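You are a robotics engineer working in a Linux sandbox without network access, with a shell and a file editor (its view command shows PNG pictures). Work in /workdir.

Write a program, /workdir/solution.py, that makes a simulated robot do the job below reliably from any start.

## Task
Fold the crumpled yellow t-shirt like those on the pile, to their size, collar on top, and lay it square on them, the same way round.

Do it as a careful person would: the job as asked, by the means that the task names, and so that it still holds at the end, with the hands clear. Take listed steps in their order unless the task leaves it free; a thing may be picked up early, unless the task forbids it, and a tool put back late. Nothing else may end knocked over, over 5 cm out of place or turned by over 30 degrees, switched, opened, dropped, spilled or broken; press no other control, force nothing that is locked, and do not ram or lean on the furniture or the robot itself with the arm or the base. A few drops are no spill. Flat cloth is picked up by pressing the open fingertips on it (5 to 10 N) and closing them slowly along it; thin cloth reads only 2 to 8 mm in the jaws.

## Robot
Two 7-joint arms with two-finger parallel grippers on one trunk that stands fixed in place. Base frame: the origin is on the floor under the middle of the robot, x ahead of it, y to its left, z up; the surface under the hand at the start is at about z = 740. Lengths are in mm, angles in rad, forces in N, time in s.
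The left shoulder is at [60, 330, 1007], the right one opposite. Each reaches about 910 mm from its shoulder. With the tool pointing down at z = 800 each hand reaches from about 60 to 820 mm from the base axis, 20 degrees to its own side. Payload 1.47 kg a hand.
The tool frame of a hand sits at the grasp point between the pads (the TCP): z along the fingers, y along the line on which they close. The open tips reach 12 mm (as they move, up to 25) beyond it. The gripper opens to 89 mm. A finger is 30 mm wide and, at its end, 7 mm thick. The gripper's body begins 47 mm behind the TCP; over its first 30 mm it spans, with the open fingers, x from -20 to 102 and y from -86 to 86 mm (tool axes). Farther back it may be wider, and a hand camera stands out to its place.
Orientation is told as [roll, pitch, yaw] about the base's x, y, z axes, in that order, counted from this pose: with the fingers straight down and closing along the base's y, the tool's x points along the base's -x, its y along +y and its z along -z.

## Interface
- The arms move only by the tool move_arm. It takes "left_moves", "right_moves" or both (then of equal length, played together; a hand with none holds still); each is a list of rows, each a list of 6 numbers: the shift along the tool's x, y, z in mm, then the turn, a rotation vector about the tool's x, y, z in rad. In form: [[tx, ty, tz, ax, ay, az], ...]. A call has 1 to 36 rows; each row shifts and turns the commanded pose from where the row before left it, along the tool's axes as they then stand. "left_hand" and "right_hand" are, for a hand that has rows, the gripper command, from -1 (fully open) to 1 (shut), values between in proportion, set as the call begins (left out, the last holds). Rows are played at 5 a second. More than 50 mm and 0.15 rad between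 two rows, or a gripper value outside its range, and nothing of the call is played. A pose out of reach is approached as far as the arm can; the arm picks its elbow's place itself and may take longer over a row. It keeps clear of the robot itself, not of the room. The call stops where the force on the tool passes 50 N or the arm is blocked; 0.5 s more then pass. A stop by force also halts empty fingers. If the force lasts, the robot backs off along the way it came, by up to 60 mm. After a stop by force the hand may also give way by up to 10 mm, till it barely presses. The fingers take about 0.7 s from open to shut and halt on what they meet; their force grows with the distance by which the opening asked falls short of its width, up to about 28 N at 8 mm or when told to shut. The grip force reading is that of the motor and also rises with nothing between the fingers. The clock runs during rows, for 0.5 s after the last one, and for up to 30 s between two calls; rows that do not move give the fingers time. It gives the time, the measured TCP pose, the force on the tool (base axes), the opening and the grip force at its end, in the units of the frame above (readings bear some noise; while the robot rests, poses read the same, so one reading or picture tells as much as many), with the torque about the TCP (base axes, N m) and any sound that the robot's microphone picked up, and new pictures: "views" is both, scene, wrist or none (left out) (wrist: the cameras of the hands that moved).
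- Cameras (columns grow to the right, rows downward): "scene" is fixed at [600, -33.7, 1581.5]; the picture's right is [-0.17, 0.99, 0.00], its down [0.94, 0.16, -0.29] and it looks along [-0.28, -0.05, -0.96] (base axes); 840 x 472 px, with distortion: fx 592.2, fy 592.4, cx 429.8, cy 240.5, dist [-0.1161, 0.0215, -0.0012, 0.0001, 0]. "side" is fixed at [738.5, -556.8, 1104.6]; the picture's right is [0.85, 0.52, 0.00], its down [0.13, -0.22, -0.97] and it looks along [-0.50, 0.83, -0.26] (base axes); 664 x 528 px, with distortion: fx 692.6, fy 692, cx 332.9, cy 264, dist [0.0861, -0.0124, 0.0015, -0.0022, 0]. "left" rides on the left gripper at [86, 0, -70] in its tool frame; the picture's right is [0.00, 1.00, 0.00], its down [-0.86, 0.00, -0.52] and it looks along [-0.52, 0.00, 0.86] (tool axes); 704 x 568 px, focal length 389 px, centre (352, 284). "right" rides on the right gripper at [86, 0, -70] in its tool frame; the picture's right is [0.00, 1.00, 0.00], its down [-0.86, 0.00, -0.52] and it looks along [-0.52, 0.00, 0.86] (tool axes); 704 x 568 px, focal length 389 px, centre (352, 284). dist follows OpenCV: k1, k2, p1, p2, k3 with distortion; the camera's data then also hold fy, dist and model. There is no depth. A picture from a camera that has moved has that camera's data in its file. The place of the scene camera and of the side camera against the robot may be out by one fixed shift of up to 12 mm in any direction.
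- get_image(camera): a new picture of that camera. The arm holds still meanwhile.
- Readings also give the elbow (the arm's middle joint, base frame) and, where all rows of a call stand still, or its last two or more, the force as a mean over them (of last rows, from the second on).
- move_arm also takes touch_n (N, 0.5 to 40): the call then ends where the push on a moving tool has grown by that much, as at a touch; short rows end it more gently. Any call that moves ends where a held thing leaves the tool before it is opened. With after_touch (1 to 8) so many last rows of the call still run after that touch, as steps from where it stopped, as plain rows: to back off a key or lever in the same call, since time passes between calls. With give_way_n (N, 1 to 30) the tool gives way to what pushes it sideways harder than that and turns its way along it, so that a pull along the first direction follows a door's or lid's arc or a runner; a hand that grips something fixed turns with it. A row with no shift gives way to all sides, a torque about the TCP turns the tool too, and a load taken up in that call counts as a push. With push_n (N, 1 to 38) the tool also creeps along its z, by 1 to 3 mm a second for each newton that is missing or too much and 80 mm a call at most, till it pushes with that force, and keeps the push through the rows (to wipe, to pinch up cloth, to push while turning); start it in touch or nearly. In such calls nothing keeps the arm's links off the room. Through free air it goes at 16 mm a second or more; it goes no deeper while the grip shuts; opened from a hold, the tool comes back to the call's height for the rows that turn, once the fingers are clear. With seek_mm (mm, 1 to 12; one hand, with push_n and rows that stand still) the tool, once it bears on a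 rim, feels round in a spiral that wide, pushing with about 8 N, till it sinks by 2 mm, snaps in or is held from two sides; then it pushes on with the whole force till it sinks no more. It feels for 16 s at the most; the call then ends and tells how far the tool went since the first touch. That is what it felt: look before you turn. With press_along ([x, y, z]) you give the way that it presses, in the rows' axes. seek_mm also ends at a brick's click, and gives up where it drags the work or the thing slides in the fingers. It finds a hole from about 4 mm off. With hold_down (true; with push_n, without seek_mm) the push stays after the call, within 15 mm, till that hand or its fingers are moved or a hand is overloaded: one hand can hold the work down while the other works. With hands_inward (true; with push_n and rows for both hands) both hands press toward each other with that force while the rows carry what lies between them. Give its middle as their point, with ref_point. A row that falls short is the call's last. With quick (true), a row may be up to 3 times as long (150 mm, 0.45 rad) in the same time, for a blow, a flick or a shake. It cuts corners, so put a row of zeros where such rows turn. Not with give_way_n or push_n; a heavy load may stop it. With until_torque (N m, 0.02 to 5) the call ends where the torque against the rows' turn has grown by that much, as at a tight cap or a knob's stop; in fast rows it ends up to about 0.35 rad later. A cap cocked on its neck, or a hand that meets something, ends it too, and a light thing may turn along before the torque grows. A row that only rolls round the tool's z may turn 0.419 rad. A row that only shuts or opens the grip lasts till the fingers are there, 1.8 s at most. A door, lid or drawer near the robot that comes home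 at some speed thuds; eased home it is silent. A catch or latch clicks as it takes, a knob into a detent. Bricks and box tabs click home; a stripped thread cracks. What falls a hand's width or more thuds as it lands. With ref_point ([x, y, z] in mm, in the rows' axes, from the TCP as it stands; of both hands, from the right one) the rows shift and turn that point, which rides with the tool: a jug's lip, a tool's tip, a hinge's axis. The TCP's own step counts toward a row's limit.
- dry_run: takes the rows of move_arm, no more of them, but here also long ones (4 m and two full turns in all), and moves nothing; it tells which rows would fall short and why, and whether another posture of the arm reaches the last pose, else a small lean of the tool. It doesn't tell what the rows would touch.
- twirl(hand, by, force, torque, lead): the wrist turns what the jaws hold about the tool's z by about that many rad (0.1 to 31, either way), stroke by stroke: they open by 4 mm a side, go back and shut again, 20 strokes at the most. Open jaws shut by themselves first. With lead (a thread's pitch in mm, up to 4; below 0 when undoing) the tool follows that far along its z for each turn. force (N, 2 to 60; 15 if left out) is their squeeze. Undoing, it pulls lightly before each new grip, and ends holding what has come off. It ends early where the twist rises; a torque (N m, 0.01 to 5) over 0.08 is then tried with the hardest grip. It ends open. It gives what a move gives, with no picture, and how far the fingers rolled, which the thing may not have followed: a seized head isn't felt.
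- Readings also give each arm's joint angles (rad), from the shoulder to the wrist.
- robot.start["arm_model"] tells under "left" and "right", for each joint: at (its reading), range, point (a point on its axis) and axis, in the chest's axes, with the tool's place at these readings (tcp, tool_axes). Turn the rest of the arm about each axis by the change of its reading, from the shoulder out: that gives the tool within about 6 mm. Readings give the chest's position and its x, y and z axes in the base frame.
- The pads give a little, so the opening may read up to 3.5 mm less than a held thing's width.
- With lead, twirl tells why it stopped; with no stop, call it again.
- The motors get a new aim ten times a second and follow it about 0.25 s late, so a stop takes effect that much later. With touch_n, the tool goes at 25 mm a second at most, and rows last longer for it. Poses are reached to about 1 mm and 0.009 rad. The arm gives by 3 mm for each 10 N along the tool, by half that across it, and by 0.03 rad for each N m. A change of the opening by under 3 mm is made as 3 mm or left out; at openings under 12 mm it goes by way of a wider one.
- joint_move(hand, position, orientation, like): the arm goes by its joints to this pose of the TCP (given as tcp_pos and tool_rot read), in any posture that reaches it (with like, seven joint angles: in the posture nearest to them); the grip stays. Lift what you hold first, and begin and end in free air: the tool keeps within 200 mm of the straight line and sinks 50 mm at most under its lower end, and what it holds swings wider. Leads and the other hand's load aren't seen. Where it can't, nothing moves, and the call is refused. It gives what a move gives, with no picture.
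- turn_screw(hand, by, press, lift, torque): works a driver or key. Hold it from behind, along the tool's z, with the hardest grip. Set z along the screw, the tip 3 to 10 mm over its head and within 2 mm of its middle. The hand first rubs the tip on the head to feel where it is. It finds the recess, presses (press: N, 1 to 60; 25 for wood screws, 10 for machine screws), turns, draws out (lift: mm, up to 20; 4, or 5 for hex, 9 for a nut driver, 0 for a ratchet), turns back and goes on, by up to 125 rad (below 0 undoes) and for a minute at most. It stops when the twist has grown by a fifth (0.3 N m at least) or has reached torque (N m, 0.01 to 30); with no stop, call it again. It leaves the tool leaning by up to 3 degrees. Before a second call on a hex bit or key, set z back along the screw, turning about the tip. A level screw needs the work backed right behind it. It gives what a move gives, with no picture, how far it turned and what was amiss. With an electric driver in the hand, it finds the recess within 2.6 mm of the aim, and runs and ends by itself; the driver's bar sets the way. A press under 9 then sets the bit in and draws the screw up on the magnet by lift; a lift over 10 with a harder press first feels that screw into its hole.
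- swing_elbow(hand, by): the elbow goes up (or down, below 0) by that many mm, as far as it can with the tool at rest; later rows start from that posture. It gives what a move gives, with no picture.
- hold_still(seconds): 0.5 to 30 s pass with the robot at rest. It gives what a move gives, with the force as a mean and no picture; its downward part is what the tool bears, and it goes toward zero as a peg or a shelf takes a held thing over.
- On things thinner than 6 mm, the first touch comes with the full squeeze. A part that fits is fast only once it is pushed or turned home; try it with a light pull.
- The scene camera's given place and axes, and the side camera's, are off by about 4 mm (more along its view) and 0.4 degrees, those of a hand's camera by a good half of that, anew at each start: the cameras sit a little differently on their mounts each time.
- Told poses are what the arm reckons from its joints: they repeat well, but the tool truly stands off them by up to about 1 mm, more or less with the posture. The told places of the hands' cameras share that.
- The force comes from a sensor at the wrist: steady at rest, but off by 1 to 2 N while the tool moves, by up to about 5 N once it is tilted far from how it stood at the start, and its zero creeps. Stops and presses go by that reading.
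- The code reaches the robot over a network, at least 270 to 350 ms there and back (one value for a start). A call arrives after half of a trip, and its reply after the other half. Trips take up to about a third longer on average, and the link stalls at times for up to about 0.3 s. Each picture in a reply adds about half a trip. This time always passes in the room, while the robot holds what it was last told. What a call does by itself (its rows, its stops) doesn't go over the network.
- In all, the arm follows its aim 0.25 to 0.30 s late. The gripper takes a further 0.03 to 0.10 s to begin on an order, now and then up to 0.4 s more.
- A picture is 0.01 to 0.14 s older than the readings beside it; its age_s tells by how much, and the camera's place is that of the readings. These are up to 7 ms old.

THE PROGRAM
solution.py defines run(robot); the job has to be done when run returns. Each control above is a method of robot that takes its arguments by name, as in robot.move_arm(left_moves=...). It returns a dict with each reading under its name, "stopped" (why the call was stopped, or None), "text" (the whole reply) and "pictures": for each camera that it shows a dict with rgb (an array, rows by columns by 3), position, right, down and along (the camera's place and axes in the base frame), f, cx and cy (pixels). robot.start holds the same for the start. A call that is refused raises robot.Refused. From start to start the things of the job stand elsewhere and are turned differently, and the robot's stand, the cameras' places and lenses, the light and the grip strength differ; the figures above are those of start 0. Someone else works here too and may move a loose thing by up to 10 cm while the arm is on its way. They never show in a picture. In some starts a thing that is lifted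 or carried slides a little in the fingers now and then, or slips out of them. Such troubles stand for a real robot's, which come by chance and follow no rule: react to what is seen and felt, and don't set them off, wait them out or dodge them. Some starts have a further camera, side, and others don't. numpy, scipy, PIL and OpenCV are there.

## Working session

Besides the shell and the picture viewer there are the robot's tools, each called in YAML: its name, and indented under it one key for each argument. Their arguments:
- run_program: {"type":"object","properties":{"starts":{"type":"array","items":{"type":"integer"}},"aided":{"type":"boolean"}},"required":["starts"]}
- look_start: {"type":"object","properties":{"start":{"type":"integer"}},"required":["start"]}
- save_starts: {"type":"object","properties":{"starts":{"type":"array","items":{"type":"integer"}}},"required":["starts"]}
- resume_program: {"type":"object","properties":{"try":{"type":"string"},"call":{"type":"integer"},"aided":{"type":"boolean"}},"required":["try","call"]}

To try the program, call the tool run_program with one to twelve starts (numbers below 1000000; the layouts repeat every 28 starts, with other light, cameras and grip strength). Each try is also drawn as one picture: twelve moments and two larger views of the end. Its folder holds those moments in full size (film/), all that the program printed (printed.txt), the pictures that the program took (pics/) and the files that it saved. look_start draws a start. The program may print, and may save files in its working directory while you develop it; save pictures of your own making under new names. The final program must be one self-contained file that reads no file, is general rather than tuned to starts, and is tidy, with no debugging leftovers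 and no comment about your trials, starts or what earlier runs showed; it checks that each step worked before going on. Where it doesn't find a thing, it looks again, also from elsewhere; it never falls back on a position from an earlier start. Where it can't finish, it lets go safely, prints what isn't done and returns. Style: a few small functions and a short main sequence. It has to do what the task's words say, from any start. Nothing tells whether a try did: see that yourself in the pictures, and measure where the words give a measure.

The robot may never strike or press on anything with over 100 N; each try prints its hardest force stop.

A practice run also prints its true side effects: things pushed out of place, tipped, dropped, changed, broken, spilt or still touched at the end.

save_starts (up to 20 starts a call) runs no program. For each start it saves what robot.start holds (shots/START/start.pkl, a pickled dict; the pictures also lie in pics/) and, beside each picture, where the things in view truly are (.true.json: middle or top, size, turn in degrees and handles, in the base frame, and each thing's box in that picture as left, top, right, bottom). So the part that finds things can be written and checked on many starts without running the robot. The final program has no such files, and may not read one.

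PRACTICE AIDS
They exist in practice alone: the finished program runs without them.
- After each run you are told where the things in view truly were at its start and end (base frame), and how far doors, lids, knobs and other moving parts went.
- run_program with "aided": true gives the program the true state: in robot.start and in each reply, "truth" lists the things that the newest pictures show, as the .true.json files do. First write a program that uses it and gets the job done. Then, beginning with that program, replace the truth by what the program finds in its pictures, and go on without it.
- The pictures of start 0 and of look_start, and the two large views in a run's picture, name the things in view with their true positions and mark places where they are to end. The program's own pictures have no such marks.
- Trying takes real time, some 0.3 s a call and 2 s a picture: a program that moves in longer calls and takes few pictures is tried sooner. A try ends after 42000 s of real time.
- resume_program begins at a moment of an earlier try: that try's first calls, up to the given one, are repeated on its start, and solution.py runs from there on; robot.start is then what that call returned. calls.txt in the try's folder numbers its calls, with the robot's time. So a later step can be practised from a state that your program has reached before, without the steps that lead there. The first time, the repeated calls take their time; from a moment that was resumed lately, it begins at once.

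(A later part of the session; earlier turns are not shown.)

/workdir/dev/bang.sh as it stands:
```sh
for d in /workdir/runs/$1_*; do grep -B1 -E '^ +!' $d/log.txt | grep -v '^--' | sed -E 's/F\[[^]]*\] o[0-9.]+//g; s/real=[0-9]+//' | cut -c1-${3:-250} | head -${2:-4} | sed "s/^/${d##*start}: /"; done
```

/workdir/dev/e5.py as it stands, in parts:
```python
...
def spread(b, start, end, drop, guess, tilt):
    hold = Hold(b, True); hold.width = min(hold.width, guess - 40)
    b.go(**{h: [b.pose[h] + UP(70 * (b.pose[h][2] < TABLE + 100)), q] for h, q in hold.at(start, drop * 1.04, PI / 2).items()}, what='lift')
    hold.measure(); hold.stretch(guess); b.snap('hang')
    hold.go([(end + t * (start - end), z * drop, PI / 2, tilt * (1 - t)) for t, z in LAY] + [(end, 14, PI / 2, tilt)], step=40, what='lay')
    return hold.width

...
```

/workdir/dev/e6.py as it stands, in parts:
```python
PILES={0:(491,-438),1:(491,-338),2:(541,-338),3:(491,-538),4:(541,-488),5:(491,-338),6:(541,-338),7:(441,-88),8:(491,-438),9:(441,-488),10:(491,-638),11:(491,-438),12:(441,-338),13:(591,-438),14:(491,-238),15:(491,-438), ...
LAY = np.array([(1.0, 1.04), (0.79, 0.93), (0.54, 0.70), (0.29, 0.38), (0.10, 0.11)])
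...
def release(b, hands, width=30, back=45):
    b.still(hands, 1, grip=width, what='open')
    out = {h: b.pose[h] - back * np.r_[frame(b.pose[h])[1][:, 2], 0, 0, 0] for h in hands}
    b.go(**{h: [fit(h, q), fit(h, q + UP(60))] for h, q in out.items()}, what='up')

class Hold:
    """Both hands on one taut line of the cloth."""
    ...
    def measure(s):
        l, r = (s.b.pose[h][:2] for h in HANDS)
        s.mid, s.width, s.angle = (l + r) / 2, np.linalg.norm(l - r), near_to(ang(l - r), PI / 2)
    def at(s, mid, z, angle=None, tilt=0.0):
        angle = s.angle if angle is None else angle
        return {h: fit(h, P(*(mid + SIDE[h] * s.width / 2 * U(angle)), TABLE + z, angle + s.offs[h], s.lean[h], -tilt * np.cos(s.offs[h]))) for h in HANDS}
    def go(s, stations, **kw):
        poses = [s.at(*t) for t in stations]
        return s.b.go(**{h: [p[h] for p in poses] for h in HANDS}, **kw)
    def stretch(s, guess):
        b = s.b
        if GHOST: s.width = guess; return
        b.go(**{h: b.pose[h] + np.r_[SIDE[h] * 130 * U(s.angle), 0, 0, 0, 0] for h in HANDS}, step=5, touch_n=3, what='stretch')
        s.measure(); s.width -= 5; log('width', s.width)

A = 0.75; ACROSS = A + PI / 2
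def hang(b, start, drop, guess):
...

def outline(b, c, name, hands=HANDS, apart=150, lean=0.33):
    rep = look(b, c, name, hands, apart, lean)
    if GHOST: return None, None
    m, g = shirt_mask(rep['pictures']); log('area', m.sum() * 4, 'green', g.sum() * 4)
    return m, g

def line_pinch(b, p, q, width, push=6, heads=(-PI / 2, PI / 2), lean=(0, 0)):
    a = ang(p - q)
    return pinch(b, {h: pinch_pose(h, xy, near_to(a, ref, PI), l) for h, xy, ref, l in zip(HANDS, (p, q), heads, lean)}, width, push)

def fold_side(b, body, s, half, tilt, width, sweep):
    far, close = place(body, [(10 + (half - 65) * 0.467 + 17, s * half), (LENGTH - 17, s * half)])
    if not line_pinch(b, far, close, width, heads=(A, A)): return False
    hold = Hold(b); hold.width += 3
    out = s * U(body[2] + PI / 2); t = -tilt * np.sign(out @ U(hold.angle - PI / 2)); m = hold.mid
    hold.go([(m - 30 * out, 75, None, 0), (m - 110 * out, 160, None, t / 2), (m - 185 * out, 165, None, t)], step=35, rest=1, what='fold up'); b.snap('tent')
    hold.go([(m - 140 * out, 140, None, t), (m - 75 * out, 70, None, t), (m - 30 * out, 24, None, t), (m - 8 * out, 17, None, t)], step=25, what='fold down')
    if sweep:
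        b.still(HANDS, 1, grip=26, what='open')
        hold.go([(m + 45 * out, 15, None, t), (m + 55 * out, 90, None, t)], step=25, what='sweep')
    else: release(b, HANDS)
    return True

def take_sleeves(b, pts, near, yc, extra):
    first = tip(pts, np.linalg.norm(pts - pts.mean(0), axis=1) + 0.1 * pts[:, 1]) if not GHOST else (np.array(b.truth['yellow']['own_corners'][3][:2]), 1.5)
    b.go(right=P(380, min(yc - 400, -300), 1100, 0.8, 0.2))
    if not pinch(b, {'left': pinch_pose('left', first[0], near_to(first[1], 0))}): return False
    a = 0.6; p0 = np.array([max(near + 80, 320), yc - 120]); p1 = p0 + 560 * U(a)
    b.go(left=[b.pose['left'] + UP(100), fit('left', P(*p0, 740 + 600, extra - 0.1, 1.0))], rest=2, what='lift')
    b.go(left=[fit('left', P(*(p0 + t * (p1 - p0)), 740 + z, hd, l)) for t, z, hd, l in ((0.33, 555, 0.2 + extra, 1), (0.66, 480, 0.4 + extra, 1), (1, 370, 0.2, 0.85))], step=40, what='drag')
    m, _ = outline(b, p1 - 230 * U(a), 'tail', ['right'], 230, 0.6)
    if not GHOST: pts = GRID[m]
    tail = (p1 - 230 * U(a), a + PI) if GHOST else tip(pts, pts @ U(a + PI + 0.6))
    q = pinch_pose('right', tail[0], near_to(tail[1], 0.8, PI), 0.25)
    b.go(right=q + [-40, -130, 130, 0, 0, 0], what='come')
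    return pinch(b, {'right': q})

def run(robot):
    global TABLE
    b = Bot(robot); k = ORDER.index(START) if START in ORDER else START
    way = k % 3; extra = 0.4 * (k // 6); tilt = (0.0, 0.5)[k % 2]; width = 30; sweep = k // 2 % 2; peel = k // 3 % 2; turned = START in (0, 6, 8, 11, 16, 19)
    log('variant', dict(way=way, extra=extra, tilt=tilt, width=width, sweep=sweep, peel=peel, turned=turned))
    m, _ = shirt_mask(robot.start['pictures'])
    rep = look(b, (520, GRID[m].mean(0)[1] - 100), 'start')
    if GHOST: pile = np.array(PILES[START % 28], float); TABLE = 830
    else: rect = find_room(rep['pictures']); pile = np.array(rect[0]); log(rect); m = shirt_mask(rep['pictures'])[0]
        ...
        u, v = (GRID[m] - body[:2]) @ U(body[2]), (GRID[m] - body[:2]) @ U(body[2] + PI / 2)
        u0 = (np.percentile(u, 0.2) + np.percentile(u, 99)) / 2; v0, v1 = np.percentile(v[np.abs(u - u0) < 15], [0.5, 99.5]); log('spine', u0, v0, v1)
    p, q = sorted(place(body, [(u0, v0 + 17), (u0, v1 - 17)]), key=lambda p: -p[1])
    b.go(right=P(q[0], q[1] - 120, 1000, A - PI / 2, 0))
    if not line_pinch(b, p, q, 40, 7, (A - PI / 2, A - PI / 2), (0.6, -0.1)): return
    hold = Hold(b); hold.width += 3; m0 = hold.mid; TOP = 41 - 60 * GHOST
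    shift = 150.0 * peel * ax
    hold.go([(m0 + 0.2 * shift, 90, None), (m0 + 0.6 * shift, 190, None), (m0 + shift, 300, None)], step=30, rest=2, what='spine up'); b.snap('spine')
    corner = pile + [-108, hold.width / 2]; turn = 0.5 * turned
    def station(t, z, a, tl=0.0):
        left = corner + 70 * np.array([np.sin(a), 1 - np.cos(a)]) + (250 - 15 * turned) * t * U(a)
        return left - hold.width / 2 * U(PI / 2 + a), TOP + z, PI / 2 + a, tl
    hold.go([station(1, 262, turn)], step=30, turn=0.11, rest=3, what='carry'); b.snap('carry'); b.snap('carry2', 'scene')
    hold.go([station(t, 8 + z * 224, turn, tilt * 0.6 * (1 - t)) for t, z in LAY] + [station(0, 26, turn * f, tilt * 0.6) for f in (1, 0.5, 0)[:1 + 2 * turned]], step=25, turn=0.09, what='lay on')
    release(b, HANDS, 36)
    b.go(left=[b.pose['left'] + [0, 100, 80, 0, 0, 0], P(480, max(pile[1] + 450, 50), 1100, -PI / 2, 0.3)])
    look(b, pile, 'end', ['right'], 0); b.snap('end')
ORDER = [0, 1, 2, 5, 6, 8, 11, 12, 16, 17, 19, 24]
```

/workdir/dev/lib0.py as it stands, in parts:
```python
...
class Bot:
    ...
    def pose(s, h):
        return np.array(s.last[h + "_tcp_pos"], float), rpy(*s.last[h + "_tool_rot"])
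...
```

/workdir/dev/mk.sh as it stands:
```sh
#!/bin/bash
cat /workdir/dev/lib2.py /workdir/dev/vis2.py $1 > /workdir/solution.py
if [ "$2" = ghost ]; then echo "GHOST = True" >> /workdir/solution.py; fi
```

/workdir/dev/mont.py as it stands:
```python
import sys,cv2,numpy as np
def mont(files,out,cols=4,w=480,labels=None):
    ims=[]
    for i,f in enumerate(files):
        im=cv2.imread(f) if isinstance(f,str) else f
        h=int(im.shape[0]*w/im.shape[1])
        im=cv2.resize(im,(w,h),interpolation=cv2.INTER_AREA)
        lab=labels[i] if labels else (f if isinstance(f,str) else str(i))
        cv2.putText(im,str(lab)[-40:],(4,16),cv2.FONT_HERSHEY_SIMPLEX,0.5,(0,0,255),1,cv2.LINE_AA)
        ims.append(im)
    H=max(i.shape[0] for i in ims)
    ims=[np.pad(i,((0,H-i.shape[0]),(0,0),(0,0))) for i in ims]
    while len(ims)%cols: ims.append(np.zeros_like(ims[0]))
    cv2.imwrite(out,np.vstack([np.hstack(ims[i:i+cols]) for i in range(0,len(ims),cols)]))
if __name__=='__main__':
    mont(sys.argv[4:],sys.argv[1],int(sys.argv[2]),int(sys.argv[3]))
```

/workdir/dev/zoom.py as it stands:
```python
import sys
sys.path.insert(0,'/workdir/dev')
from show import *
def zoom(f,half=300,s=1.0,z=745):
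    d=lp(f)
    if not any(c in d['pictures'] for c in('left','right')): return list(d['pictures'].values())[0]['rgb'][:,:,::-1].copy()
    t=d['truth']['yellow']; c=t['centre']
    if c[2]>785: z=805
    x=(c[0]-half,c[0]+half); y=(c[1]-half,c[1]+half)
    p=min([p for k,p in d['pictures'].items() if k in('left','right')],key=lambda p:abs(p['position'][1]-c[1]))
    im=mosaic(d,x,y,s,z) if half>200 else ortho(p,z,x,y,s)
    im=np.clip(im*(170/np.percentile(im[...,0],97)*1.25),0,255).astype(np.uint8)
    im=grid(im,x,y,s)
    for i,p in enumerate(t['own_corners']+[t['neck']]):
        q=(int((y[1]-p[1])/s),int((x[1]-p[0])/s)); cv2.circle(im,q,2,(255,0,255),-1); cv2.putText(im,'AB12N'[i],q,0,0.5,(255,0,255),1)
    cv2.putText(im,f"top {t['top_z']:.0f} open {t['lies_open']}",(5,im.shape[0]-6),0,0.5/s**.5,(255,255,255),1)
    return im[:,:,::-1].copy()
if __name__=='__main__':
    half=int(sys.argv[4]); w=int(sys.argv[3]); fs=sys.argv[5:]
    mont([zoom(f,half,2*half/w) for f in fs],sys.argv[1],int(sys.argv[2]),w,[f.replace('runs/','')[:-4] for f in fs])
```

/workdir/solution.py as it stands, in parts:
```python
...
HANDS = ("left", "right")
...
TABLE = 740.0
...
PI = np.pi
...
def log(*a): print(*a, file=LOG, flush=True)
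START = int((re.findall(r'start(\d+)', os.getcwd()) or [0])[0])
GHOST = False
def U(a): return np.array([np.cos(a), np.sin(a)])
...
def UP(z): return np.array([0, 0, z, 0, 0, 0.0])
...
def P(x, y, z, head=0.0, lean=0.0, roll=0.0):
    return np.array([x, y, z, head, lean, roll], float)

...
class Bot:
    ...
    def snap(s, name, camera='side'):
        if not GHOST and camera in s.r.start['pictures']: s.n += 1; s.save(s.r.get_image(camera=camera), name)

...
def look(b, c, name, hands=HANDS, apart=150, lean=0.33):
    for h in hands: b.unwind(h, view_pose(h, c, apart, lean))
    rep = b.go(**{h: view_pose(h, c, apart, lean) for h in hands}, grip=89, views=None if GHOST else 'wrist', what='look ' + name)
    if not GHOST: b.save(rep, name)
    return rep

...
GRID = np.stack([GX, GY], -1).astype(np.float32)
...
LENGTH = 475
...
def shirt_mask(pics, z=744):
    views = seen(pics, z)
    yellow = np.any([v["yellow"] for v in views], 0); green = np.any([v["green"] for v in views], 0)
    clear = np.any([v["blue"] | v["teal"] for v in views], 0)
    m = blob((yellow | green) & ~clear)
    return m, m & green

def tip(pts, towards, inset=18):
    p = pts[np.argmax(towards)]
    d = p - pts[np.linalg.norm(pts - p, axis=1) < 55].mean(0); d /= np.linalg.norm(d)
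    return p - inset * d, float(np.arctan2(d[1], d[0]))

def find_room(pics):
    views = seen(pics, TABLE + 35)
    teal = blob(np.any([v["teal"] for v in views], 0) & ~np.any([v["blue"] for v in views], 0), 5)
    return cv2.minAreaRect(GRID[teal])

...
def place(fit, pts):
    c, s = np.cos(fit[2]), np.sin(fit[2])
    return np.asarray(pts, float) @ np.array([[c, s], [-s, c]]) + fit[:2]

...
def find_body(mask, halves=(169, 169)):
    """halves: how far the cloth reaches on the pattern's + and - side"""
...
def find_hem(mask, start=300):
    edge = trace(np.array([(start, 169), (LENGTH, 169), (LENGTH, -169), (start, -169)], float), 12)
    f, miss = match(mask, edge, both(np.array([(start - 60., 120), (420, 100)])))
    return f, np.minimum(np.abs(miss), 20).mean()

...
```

run_program:
  starts: [0,1,2,5,6,8,11,12,16,17,19,24]
  aided: true

```text
start 0: the program ran to its end; ended at 88 s after 26 calls; force stops 0; side effects: child tee is still touched; picture: runs/012_start0/film.png
truly, at the start (base frame, mm): yellow t-shirt middle [562.0, -3.0, 766.0], its own corners (two of the hem, then the upper outer ends) [[510.0, -34.0, 746.0], [530.0, 16.0, 742.0], [576.0, -35.0, 741.0], [540.0, 141.0, 747.0]], the middle of its top edge [596.0, 40.0, 742.0], 20% lying open
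truly, at the end (base frame, mm): yellow t-shirt middle [524.0, -45.0, 747.0], its own corners (two of the hem, then the upper outer ends) [[308.0, -32.0, 742.0], [545.0, -248.0, 742.0], [694.0, -217.0, 742.0], [329.0, 150.0, 750.0]], the middle of its top edge [577.0, 28.0, 742.0], 51% lying open; folded teal t-shirt middle [491.0, -438.0, 771.0], turned -89.0 degrees; folded grey t-shirt middle [489.0, -446.0, 750.0], turned -91.0 degrees

start 1: the program ran to its end; ended at 104 s after 32 calls; force stops 0; side effects: none; picture: runs/012_start1/film.png
truly, at the start (base frame, mm): yellow t-shirt middle [471.0, 67.0, 766.0], its own corners (two of the hem, then the upper outer ends) [[419.0, 37.0, 746.0], [439.0, 87.0, 742.0], [485.0, 35.0, 741.0], [450.0, 211.0, 747.0]], the middle of its top edge [506.0, 110.0, 742.0], 20% lying open; folded teal t-shirt middle [491.0, -338.0, 771.0], turned -89.0 degrees; folded grey t-shirt middle [489.0, -346.0, 750.0], turned -91.0 degrees
truly, at the end (base frame, mm): yellow t-shirt middle [450.0, 42.0, 747.0], its own corners (two of the hem, then the upper outer ends) [[228.0, 63.0, 735.0], [465.0, -174.0, 748.0], [643.0, -135.0, 748.0], [261.0, 239.0, 750.0]], the middle of its top edge [509.0, 108.0, 751.0], 53% lying open

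start 2: the program ran to its end; ended at 105 s after 31 calls; force stops 0; side effects: none; picture: runs/012_start2/film.png
truly, at the start (base frame, mm): yellow t-shirt middle [632.0, 141.0, 766.0], its own corners (two of the hem, then the upper outer ends) [[574.0, 125.0, 746.0], [606.0, 168.0, 742.0], [638.0, 107.0, 741.0], [648.0, 287.0, 747.0]], the middle of its top edge [676.0, 175.0, 742.0], 21% lying open; folded teal t-shirt middle [541.0, -338.0, 771.0], turned -89.0 degrees; folded grey t-shirt middle [539.0, -346.0, 750.0], turned -91.0 degrees
truly, at the end (base frame, mm): yellow t-shirt middle [555.0, 88.0, 747.0], its own corners (two of the hem, then the upper outer ends) [[304.0, 70.0, 762.0], [540.0, -130.0, 764.0], [794.0, -18.0, 745.0], [522.0, 327.0, 743.0]], the middle of its top edge [700.0, 210.0, 742.0], 78% lying open

start 5: the program ran to its end; ended at 173 s after 52 calls; force stops 0; side effects: none; picture: runs/012_start5/film.png
truly, at the start (base frame, mm): yellow t-shirt middle [496.0, 166.0, 766.0], its own corners (two of the hem, then the upper outer ends) [[440.0, 145.0, 746.0], [469.0, 191.0, 742.0], [505.0, 132.0, 741.0], [501.0, 312.0, 747.0]], the middle of its top edge [538.0, 202.0, 742.0], 20% lying open; folded teal t-shirt middle [491.0, -338.0, 771.0], turned -89.0 degrees; folded grey t-shirt middle [489.0, -346.0, 750.0], turned -91.0 degrees
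truly, at the end (base frame, mm): yellow t-shirt middle [605.0, 235.0, 752.0], its own corners (two of the hem, then the upper outer ends) [[618.0, 210.0, 742.0], [779.0, 37.0, 745.0], [623.0, 78.0, 741.0], [377.0, 366.0, 745.0]], the middle of its top edge [478.0, 285.0, 742.0], 41% lying open

start 6: the program ran to its end; ended at 98 s after 30 calls; force stops 0; side effects: none; picture: runs/012_start6/film.png
truly, at the start (base frame, mm): yellow t-shirt middle [533.0, 54.0, 766.0], its own corners (two of the hem, then the upper outer ends) [[479.0, 29.0, 746.0], [504.0, 77.0, 742.0], [544.0, 21.0, 741.0], [526.0, 200.0, 747.0]], the middle of its top edge [572.0, 94.0, 742.0], 21% lying open; folded teal t-shirt middle [541.0, -338.0, 771.0], turned -89.0 degrees; folded grey t-shirt middle [539.0, -346.0, 750.0], turned -91.0 degrees
truly, at the end (base frame, mm): yellow t-shirt middle [507.0, 20.0, 747.0], its own corners (two of the hem, then the upper outer ends) [[287.0, 54.0, 741.0], [501.0, -215.0, 747.0], [673.0, -176.0, 748.0], [346.0, 243.0, 748.0]], the middle of its top edge [577.0, 86.0, 744.0], 54% lying open

start 8: the program ran to its end; ended at 106 s after 30 calls; force stops 0; side effects: none; picture: runs/012_start8/film.png
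truly, at the start (base frame, mm): yellow t-shirt middle [483.0, -25.0, 766.0], its own corners (two of the hem, then the upper outer ends) [[427.0, -44.0, 746.0], [456.0, 0.0, 742.0], [491.0, -59.0, 741.0], [492.0, 120.0, 747.0]], the middle of its top edge [526.0, 10.0, 742.0], 20% lying open; folded teal t-shirt middle [491.0, -438.0, 771.0], turned -89.0 degrees; folded grey t-shirt middle [489.0, -446.0, 750.0], turned -91.0 degrees
truly, at the end (base frame, mm): yellow t-shirt middle [504.0, -5.0, 747.0], its own corners (two of the hem, then the upper outer ends) [[254.0, -38.0, 757.0], [488.0, -243.0, 772.0], [740.0, -107.0, 750.0], [446.0, 204.0, 744.0]], the middle of its top edge [644.0, 122.0, 746.0], 77% lying open

start 11: the program ran to its end; ended at 170 s after 52 calls; force stops 0; side effects: none; picture: runs/012_start11/film.png
truly, at the start (base frame, mm): yellow t-shirt middle [583.0, -15.0, 766.0], its own corners (two of the hem, then the upper outer ends) [[525.0, -28.0, 746.0], [559.0, 13.0, 742.0], [588.0, -49.0, 741.0], [606.0, 130.0, 747.0]], the middle of its top edge [629.0, 17.0, 742.0], 20% lying open; folded teal t-shirt middle [491.0, -438.0, 771.0], turned -89.0 degrees; folded grey t-shirt middle [489.0, -446.0, 750.0], turned -91.0 degrees
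truly, at the end (base frame, mm): yellow t-shirt middle [648.0, 94.0, 748.0], its own corners (two of the hem, then the upper outer ends) [[428.0, 145.0, 742.0], [623.0, -145.0, 742.0], [807.0, -71.0, 750.0], [499.0, 323.0, 754.0]], the middle of its top edge [732.0, 184.0, 742.0], 58% lying open

start 12: the program ran to its end; ended at 98 s after 32 calls; force stops 0; side effects: none; picture: runs/012_start12/film.png
truly, at the start (base frame, mm): yellow t-shirt middle [484.0, 50.0, 766.0], its own corners (two of the hem, then the upper outer ends) [[433.0, 19.0, 746.0], [452.0, 69.0, 742.0], [499.0, 18.0, 741.0], [461.0, 194.0, 747.0]], the middle of its top edge [518.0, 94.0, 742.0], 20% lying open; folded teal t-shirt middle [441.0, -338.0, 771.0], turned -89.0 degrees
truly, at the end (base frame, mm): yellow t-shirt middle [449.0, 40.0, 748.0], its own corners (two of the hem, then the upper outer ends) [[230.0, 67.0, 744.0], [466.0, -181.0, 742.0], [607.0, -140.0, 747.0], [279.0, 262.0, 747.0]], the middle of its top edge [516.0, 109.0, 748.0], 53% lying open

start 16: the program ran to its end; ended at 98 s after 30 calls; force stops 0; side effects: none; picture: runs/012_start16/film.png
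truly, at the start (base frame, mm): yellow t-shirt middle [561.0, 4.0, 766.0], its own corners (two of the hem, then the upper outer ends) [[502.0, -1.0, 746.0], [541.0, 35.0, 742.0], [560.0, -31.0, 741.0], [604.0, 144.0, 747.0]], the middle of its top edge [611.0, 28.0, 742.0], 20% lying open; folded teal t-shirt middle [541.0, -388.0, 771.0], turned -89.0 degrees
truly, at the end (base frame, mm): yellow t-shirt middle [549.0, 58.0, 749.0], its own corners (two of the hem, then the upper outer ends) [[300.0, 39.0, 756.0], [523.0, -150.0, 759.0], [794.0, -19.0, 757.0], [489.0, 254.0, 745.0]], the middle of its top edge [676.0, 187.0, 742.0], 70% lying open

start 17: the program ran to its end; ended at 104 s after 32 calls; force stops 0; side effects: none; picture: runs/012_start17/film.png
truly, at the start (base frame, mm): yellow t-shirt middle [553.0, 94.0, 766.0], its own corners (two of the hem, then the upper outer ends) [[509.0, 54.0, 746.0], [518.0, 107.0, 742.0], [574.0, 66.0, 741.0], [503.0, 231.0, 747.0]], the middle of its top edge [578.0, 144.0, 742.0], 20% lying open; folded teal t-shirt middle [441.0, -388.0, 771.0], turned -89.0 degrees; folded grey t-shirt middle [439.0, -396.0, 750.0], turned -91.0 degrees
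truly, at the end (base frame, mm): yellow t-shirt middle [659.0, 157.0, 749.0], its own corners (two of the hem, then the upper outer ends) [[459.0, 172.0, 742.0], [713.0, -47.0, 742.0], [787.0, -5.0, 753.0], [488.0, 377.0, 744.0]], the middle of its top edge [730.0, 244.0, 742.0], 48% lying open

start 19: the program ran to its end; ended at 100 s after 32 calls; force stops 0; side effects: none; picture: runs/012_start19/film.png
truly, at the start (base frame, mm): yellow t-shirt middle [462.0, -10.0, 766.0], its own corners (two of the hem, then the upper outer ends) [[418.0, -50.0, 746.0], [427.0, 3.0, 742.0], [483.0, -38.0, 741.0], [412.0, 127.0, 747.0]], the middle of its top edge [487.0, 40.0, 742.0], 21% lying open; folded teal t-shirt middle [491.0, -438.0, 771.0], turned -89.0 degrees
truly, at the end (base frame, mm): yellow t-shirt middle [440.0, -66.0, 748.0], its own corners (two of the hem, then the upper outer ends) [[235.0, -27.0, 740.0], [459.0, -287.0, 743.0], [580.0, -247.0, 741.0], [264.0, 148.0, 747.0]], the middle of its top edge [504.0, 6.0, 742.0], 49% lying open

start 24: the program ran to its end; ended at 105 s after 30 calls; force stops 0; side effects: none; picture: runs/012_start24/film.png
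truly, at the start (base frame, mm): yellow t-shirt middle [508.0, 65.0, 766.0], its own corners (two of the hem, then the upper outer ends) [[448.0, 66.0, 746.0], [492.0, 98.0, 742.0], [503.0, 30.0, 741.0], [566.0, 199.0, 747.0]], the middle of its top edge [560.0, 83.0, 742.0], 20% lying open; folded teal t-shirt middle [441.0, -388.0, 771.0], turned -89.0 degrees; folded grey t-shirt middle [439.0, -396.0, 750.0], turned -91.0 degrees
truly, at the end (base frame, mm): yellow t-shirt middle [506.0, 68.0, 749.0], its own corners (two of the hem, then the upper outer ends) [[256.0, 42.0, 758.0], [488.0, -159.0, 752.0], [699.0, -1.0, 743.0], [440.0, 246.0, 743.0]], the middle of its top edge [625.0, 180.0, 742.0], 70% lying open
```

```bash
cd /workdir; dev/bang.sh 012 4 200; python3 dev/show.py /tmp/a.png 4 480 runs/012_*/v*_laid.pkl
```

```text
11: [16] stretch t=56.6  | l [189, 46, 1113] [1.71, 0.0, 0.0]  | r [546, -335, 1111] [2.32, 0.0, 0.01] 
11:       ! stopped in row 27 (left hand): the force on the tool changed by as much as was asked; the commanded pose now lies on the row's line, as far along as the tool got
5: [15] stretch t=53.2  | l [195, 143, 1112] [1.91, 0.0, 0.01]  | r [535, -224, 1110] [2.31, -0.0, 0.01] 
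5:       ! stopped in row 26 (left hand): the force on the tool changed by as much as was asked; the commanded pose now lies on the row's line, as far along as the tool got
6: [18] lay t=65.5  | l [557, 433, 878] [2.32, 0.0, 0.0]  | r [900, 50, 885] [2.33, -0.31, -1.12] 
6:       ! right hand out of reach, approached as far as the arm can: row 13 (row 13: the arm is stretched; short by 13.0 mm and 0.017 rad)
```

View /tmp/a.png

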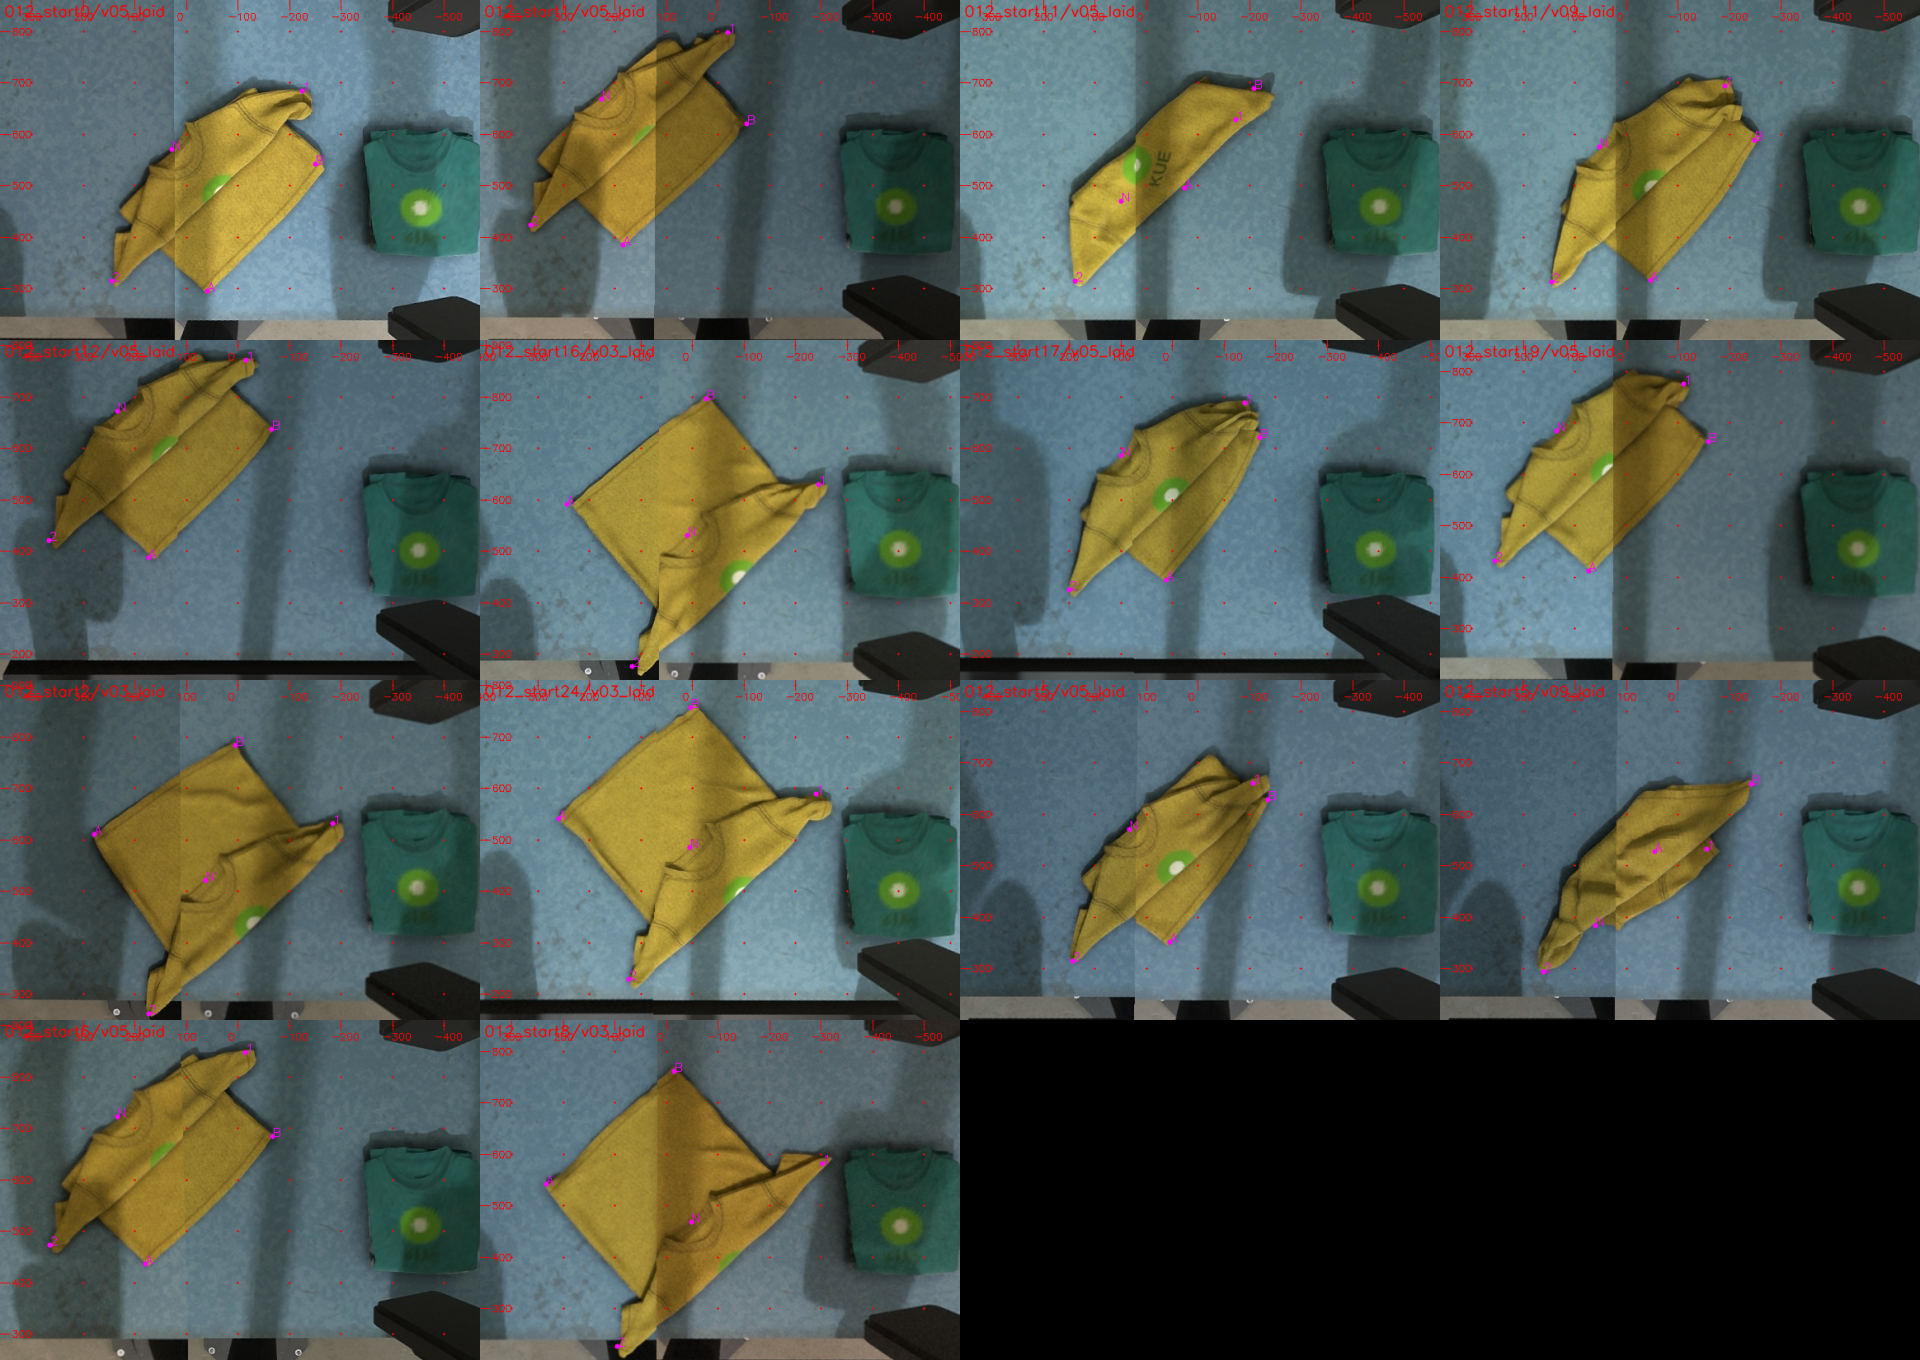

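```bash
cd /workdir; python3 dev/zoom.py /tmp/a.png 4 480 340 runs/012_*/v*_flat.pkl; grep -E '^(body|hem)' runs/012_*/log.txt | sed 's/runs.012_start//;s/.log.txt//' | sed -E 's/([0-9]\.[0-9]{2})[0-9]+/\1/g' | cut -c1-110
```

```text
0:hem [742.60 182.93   3.94] 3.19 top [663.67 -63.01   3.60] 4.46
1:hem [846.29 384.39   3.89] 3.06 top [604.59 320.51   4.13] 6.63
1:body [ 595.29 -142.58    2.48] 30.99 52.61
11:hem [ 249.54 -297.81    0.72] 7.50 top [678.14 -80.34   3.51] 6.94
11:hem [746.98  210.19   4.02] 5.65 top [578.55  71.45   4.01] 3.89
11:body [843.96 -22.76   2.69] 26.59 41.51
12:hem [839.36 385.18   3.94] 3.46 top [757.76 141.28   3.58] 5.23
12:body [ 560.72 -145.46    2.41] 16.55 59.50
16:hem [ 335.45 -195.11    0.68] 3.08 top [705.85 126.41   3.94] 9.07
16:body [694.42 189.99   3.92] 5.63 42.11
17:hem [759.27 291.81   4.07] 6.14 top [592.61 114.20   3.99] 2.44
17:body [761.32 -17.37   2.42] 18.36 74.85
19:hem [855.57 303.64    3.96] 3.80 top [769.83  54.83   3.60] 6.84
19:body [ 549.18 -261.56     2.37] 19.93 61.21
2:hem [ 304.79  -107.54     0.57] 3.00 top [452.20 201.30   5.41] 9.03
2:body [714.35 222.04   3.84] 4.67 28.65
24:hem [ 296.82 -176.86    0.69] 2.68 top [663.07 146.93   3.99] 9.44
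24:body [654.59 209.92   3.90] 6.01 28.07
5:hem [759.81 341.80   4.09  ] 4.18 top [550.42 186.15   4.07] 7.17
5:hem [ 235.49 -202.42     0.83] 9.12 top [617.90  107.56   3.71] 5.84
5:body [795.04 150.53   2.97] 19.02 101.49
6:hem [888.73  385.30   3.91] 4.41 top [815.38 149.60   3.69] 5.09
6:body [ 633.15 -154.82    2.44] 19.33 55.33
8:hem [ 313.58 -217.89     0.76] 4.29 top [651.49 138.03    4.04] 9.14
8:body [654.62 143.47   3.91] 6.20 26.36
```

View /tmp/a.png

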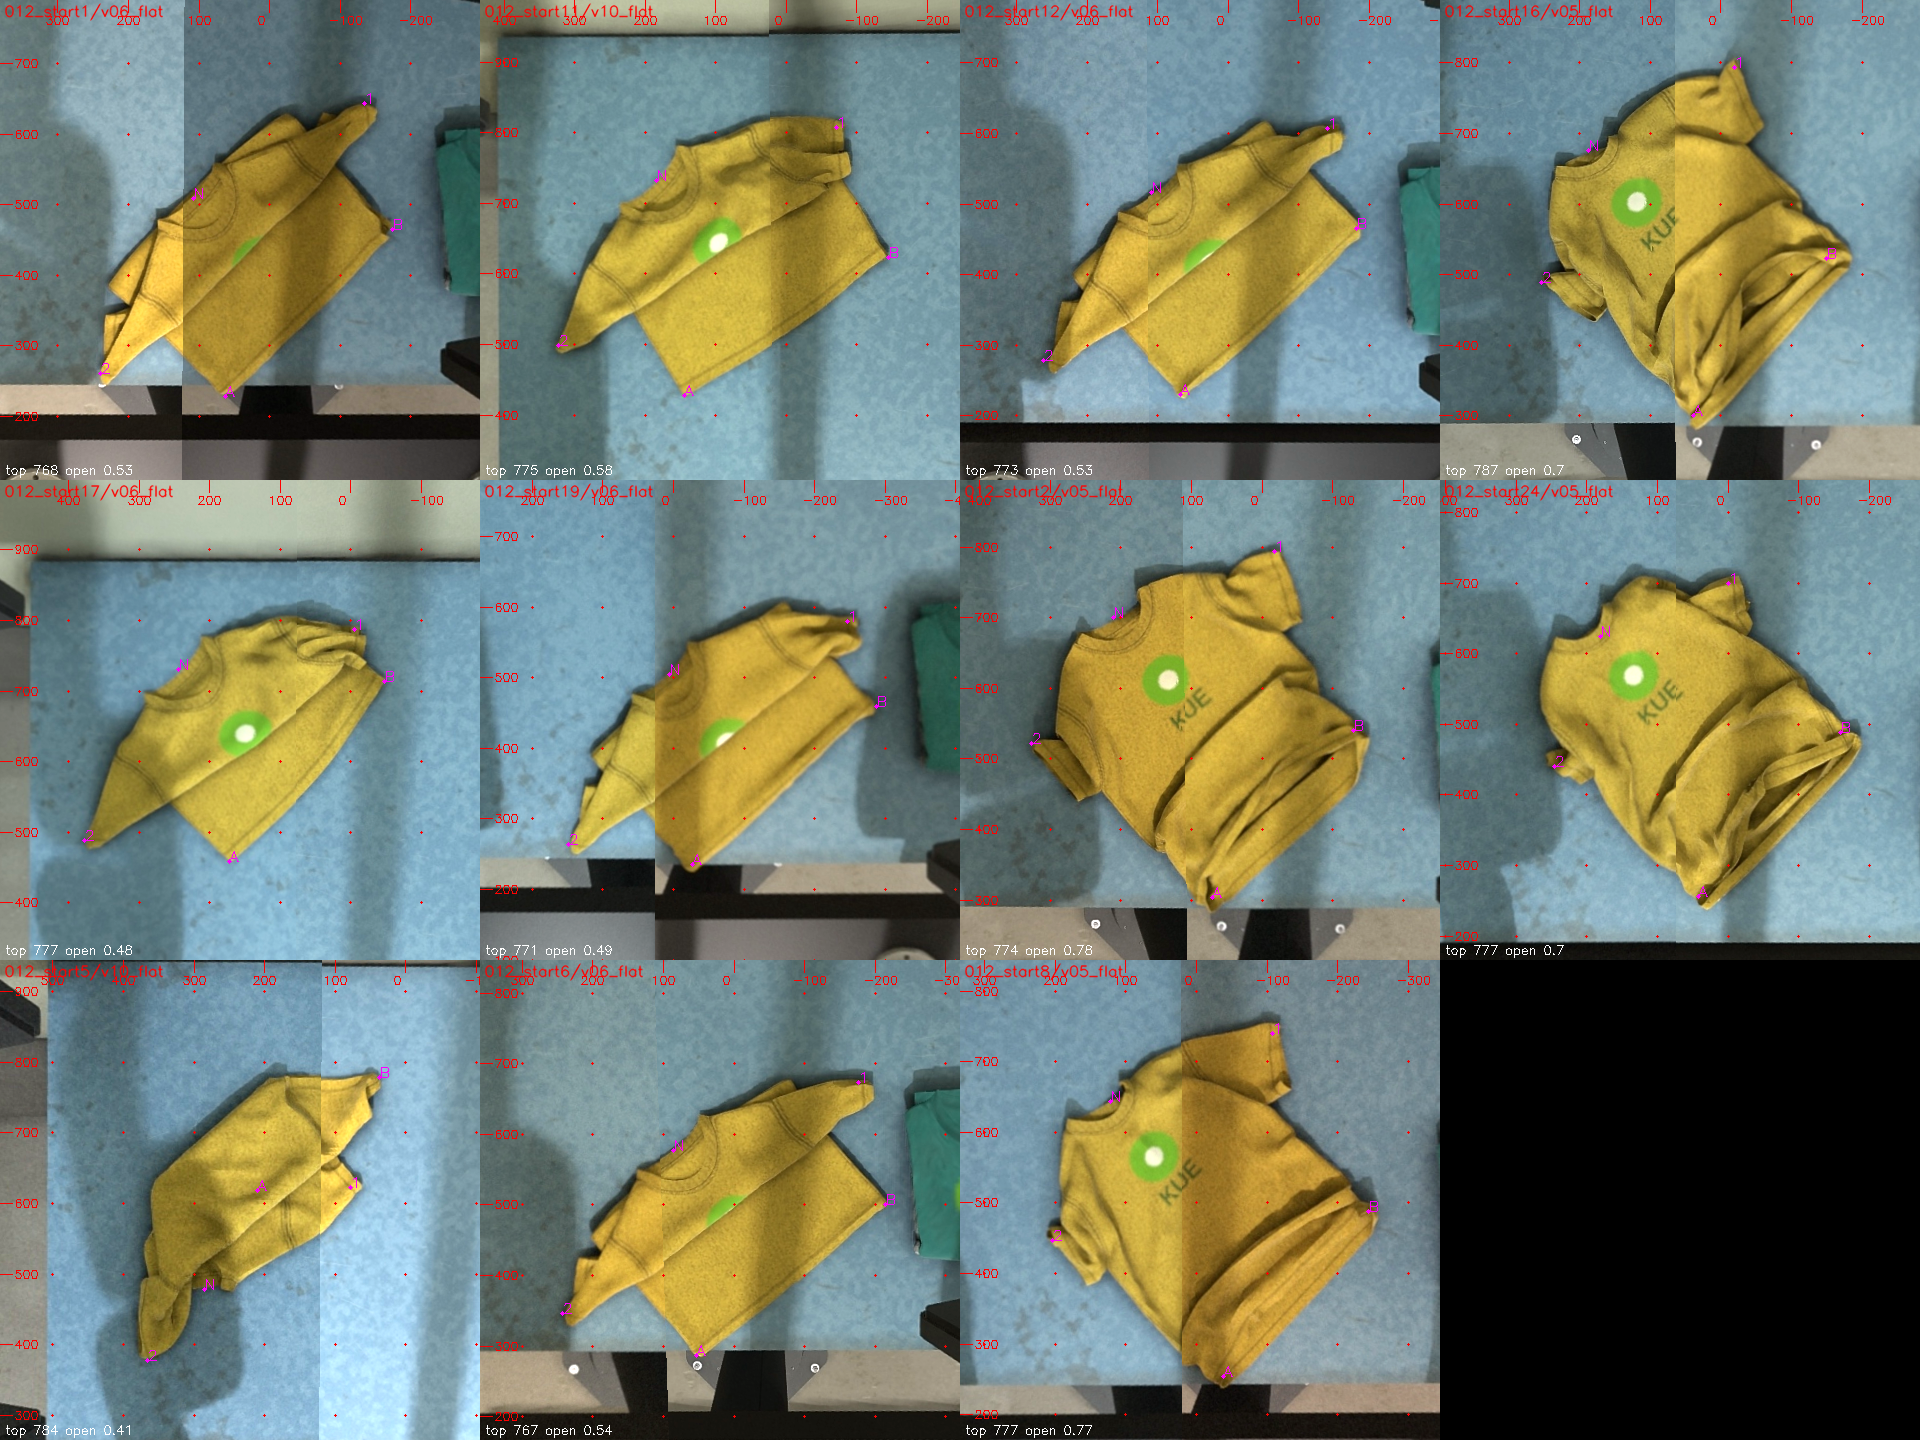

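```bash
cd /workdir
python3 - <<'E'
s=open('/workdir/dev/e6.py').read()
head=s[:s.index('A = 0.75')]
mid=s[s.index('def outline'):s.index('def fold_side')]
sl=s[s.index('def take_sleeves'):s.index('def run(')].replace("U(a + PI + 0.6)","U(a + PI + 0.4)")
new=head+'''def spread(b, start, axis, drop, guess, stretch=True, tilt=0.0):
    hold = Hold(b, stretch); across = axis + PI / 2
    if stretch:
        hold.width = min(hold.width, guess - 40)
        b.go(**{h: [b.pose[h] + UP(70 * (b.pose[h][2] < TABLE + 100)), q] for h, q in hold.at(start, drop + 20, across).items()}, what='lift')
        hold.measure(); hold.stretch(guess)
    else:
        hold.width += 3
        hold.go([(hold.mid + 60 * U(hold.angle - PI / 2), drop * 0.5, None), (start, drop + 20, across)], rest=2, what='lift')
    b.snap('hang')
    span = drop + 25
    hold.go([(start + (1 - t) * span * U(axis), z * drop, across, -tilt * (1 - t)) for t, z in LAY[1:]] + [(start + span * U(axis), 14, across, -tilt)], step=40, what='lay')
    release(b, HANDS)

'''+mid+'''def by_y(pts): return sorted(pts, key=lambda p: -p[1])

def fold_under(b, body, s, half, tilt, width):
    p, q = by_y(place(body, [(10 + (half - 65) * 0.467 + 17, s * half), (LENGTH - 17, s * half)]))
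    if not line_pinch(b, p, q, width, heads=(A, A)): return False
    hold = Hold(b); hold.width += 3
    out = s * U(body[2] + PI / 2); t = -tilt * np.sign(out @ U(hold.angle - PI / 2)); m = hold.mid
    hold.go([(m - 30 * out, 75, None, 0), (m - 110 * out, 160, None, t / 2), (m - 185 * out, 165, None, t)], step=35, rest=1, what='fold up'); b.snap('tent')
    hold.go([(m - 140 * out, 140, None, t), (m - 75 * out, 70, None, t), (m - 30 * out, 24, None, t), (m - 2 * out, 17, None, t)], step=25, what='fold down')
    release(b, HANDS)
    return True

def fold_over(b, origin, out, low, tilt):
    """Turn what the hands hold over the line through origin; out points from it to the hands."""
    path = {}
    for h in HANDS:
        q = b.pose[h]; r = (q[:2] - origin) @ out; foot = q[:2] - r * out; sign = np.sign(out @ U(q[3] + PI / 2))
        path[h] = [P(*(foot + r * np.cos(a) * out), TABLE + 8 + 0.85 * r * np.sin(a) + (low - 8) * a / PI, q[3], q[4], sign * tilt * np.clip(2 * a / PI - 0.6, -0.3, 1) * min(1, a * 3)) for a in np.linspace(0, PI, 9)[1:]]
    b.go(**path, step=25, what='fold over'); b.snap('over')
    release(b, HANDS)

'''+sl+'''A = -0.6
def run(robot):
    global TABLE
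    b = Bot(robot); k = ORDER.index(START) if START in ORDER else START
    down = k % 2; tilt = (0.0, 0.5)[k // 2 % 2]; wide = (100, 140)[k // 4 % 2]; turned = START in (0, 6, 8, 11, 16, 19)
    log('variant', dict(down=down, tilt=tilt, wide=wide, turned=turned))
    m, _ = shirt_mask(robot.start['pictures'])
    rep = look(b, (520, GRID[m].mean(0)[1] - 100), 'start')
    if GHOST: pile = np.array(PILES[START % 28], float); TABLE = 830
    else: rect = find_room(rep['pictures']); pile = np.array(rect[0]); log(rect); m = shirt_mask(rep['pictures'])[0]
    near = pile[0] - 251; yc = float(np.clip(0, pile[1] + 440, pile[1] + 550)); c = np.array([max(near + 305, 535), yc]); ax = U(A); x0 = max(near + 50, 290)
    for attempt in range(2):
        if take_sleeves(b, GRID[m], near, yc - 30, 0.2): spread(b, np.array([x0 + 20, yc]), 0, 355, 470)
        else: release(b, HANDS)
        m, g = outline(b, c, 'laid')
        if GHOST: hem = np.array([x0 + 510, yc, PI]); break
        hem, miss = find_hem(m, 320); log('hem', hem, miss)
        if miss < 5 and np.cos(hem[2]) < -0.7: break
    else: return
    if not line_pinch(b, *by_y(place(hem, [(LENGTH - 17, -152), (LENGTH - 17, 152)])), 30): return
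    spread(b, c - 255 * ax, A, 460, 0, False)
    m, g = outline(b, c, 'back')
    if GHOST: body = np.r_[c - 237 * ax, A]
    else:
        body, top, low = find_body(m); log('body', body, np.abs(top).mean(), np.abs(low).mean())
        if np.abs(top).mean() > 15 or np.cos(body[2] - A) < 0.9: return
    if down:
        for s, halves in ((1, (105, 169)), (-1, (105, 105))):
            if GHOST: sleeve = place(body, (135, s * 243))
            else:
                pts = GRID[m]; u = (pts - body[:2]) @ U(body[2]); pts = pts[u < 230]
                sleeve = tip(pts, pts @ (s * U(body[2] + PI / 2) - 0.3 * U(body[2])), 17)[0]
            if not line_pinch(b, sleeve, place(body, (LENGTH - 17, s * 152)), 30, heads=(A, A)): return
            fold_over(b, place(body, (0, s * 105)), s * U(body[2] + PI / 2), 24, tilt)
            m, g = outline(b, c, 'fold')
            if not GHOST: body, top, low = find_body(m, halves); log('body', body, np.abs(top).mean(), np.abs(low).mean())
        if not line_pinch(b, *by_y(place(body, [(38, -86), (38, 86)])), 36, 7, (A - PI / 2, A + PI / 2), (0.3, 0.3)): return
        fold_over(b, place(body, (LENGTH / 2 - 4, 0)), -U(body[2]), 40, 0.3 + tilt * 0.6)
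        m, g = outline(b, c, 'packet')
        u0, v0, v1 = LENGTH / 2 + 20, -105, 105
    else:
        u = 10 + (wide - 65) * 0.467 + 17
        if not line_pinch(b, *by_y(place(body, [(u, -wide), (u, wide)])), 30, 6, (A - PI / 2, A + PI / 2), (0.3, 0.3)): return
        spread(b, c - 255 * ax, A, LENGTH - u, 0, False, tilt)
        m, g = outline(b, c, 'flat')
        if GHOST: body = np.r_[c + 237 * ax, A + PI]
        else:
            body, top, low = find_body(m); log('body', body, np.abs(top).mean(), np.abs(low).mean())
            if np.abs(top).mean() > 15 or np.abs(low).mean() > 15 or np.cos(body[2] - A) > -0.9: return
        for s, halves in ((1, (105, 169)), (-1, (105, 105))):
            if not fold_under(b, body, s, 103, tilt, 30): return
            m, g = outline(b, c, 'fold')
            if not GHOST: body, top, low = find_body(m, halves); log('body', body, np.abs(top).mean(), np.abs(low).mean())
        u0, v0, v1 = LENGTH / 2, -105, 105
    if not GHOST:
        u, v = (GRID[m] - body[:2]) @ U(body[2]), (GRID[m] - body[:2]) @ U(body[2] + PI / 2)
        u0 = np.percentile(u, 1) + 20 if down else (np.percentile(u, 0.2) + np.percentile(u, 99)) / 2
        v0, v1 = np.percentile(v[np.abs(u - u0) < 15], [0.5, 99.5]); log('spine', u0, v0, v1)
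    p, q = by_y(place(body, [(u0, v0 + 17), (u0, v1 - 17)]))
    b.go(right=P(q[0] - 60, q[1] - 100, 1000, A - PI / 2 + 0.5, 0))
    if not line_pinch(b, p, q, 44, 7, (A - PI / 2, A - PI / 2), (0.6, -0.1)): return
    hold = Hold(b); hold.width += 3; m0 = hold.mid; TOP = 41 - 60 * GHOST
    shift = 100.0 * down * ax
    hold.go([(m0 + 0.2 * shift, 90, None), (m0 + 0.6 * shift, 190, None), (m0 + shift, 300, None)], step=30, rest=2, what='spine up'); b.snap('spine')
'''+s[s.index('    corner = pile'):]
open('/workdir/dev/e7.py','w').write(new)
E
dev/mk.sh dev/e7.py ghost; python3 -c "
import ast;ast.parse(open('solution.py').read())"
```

```text
(no output)
```

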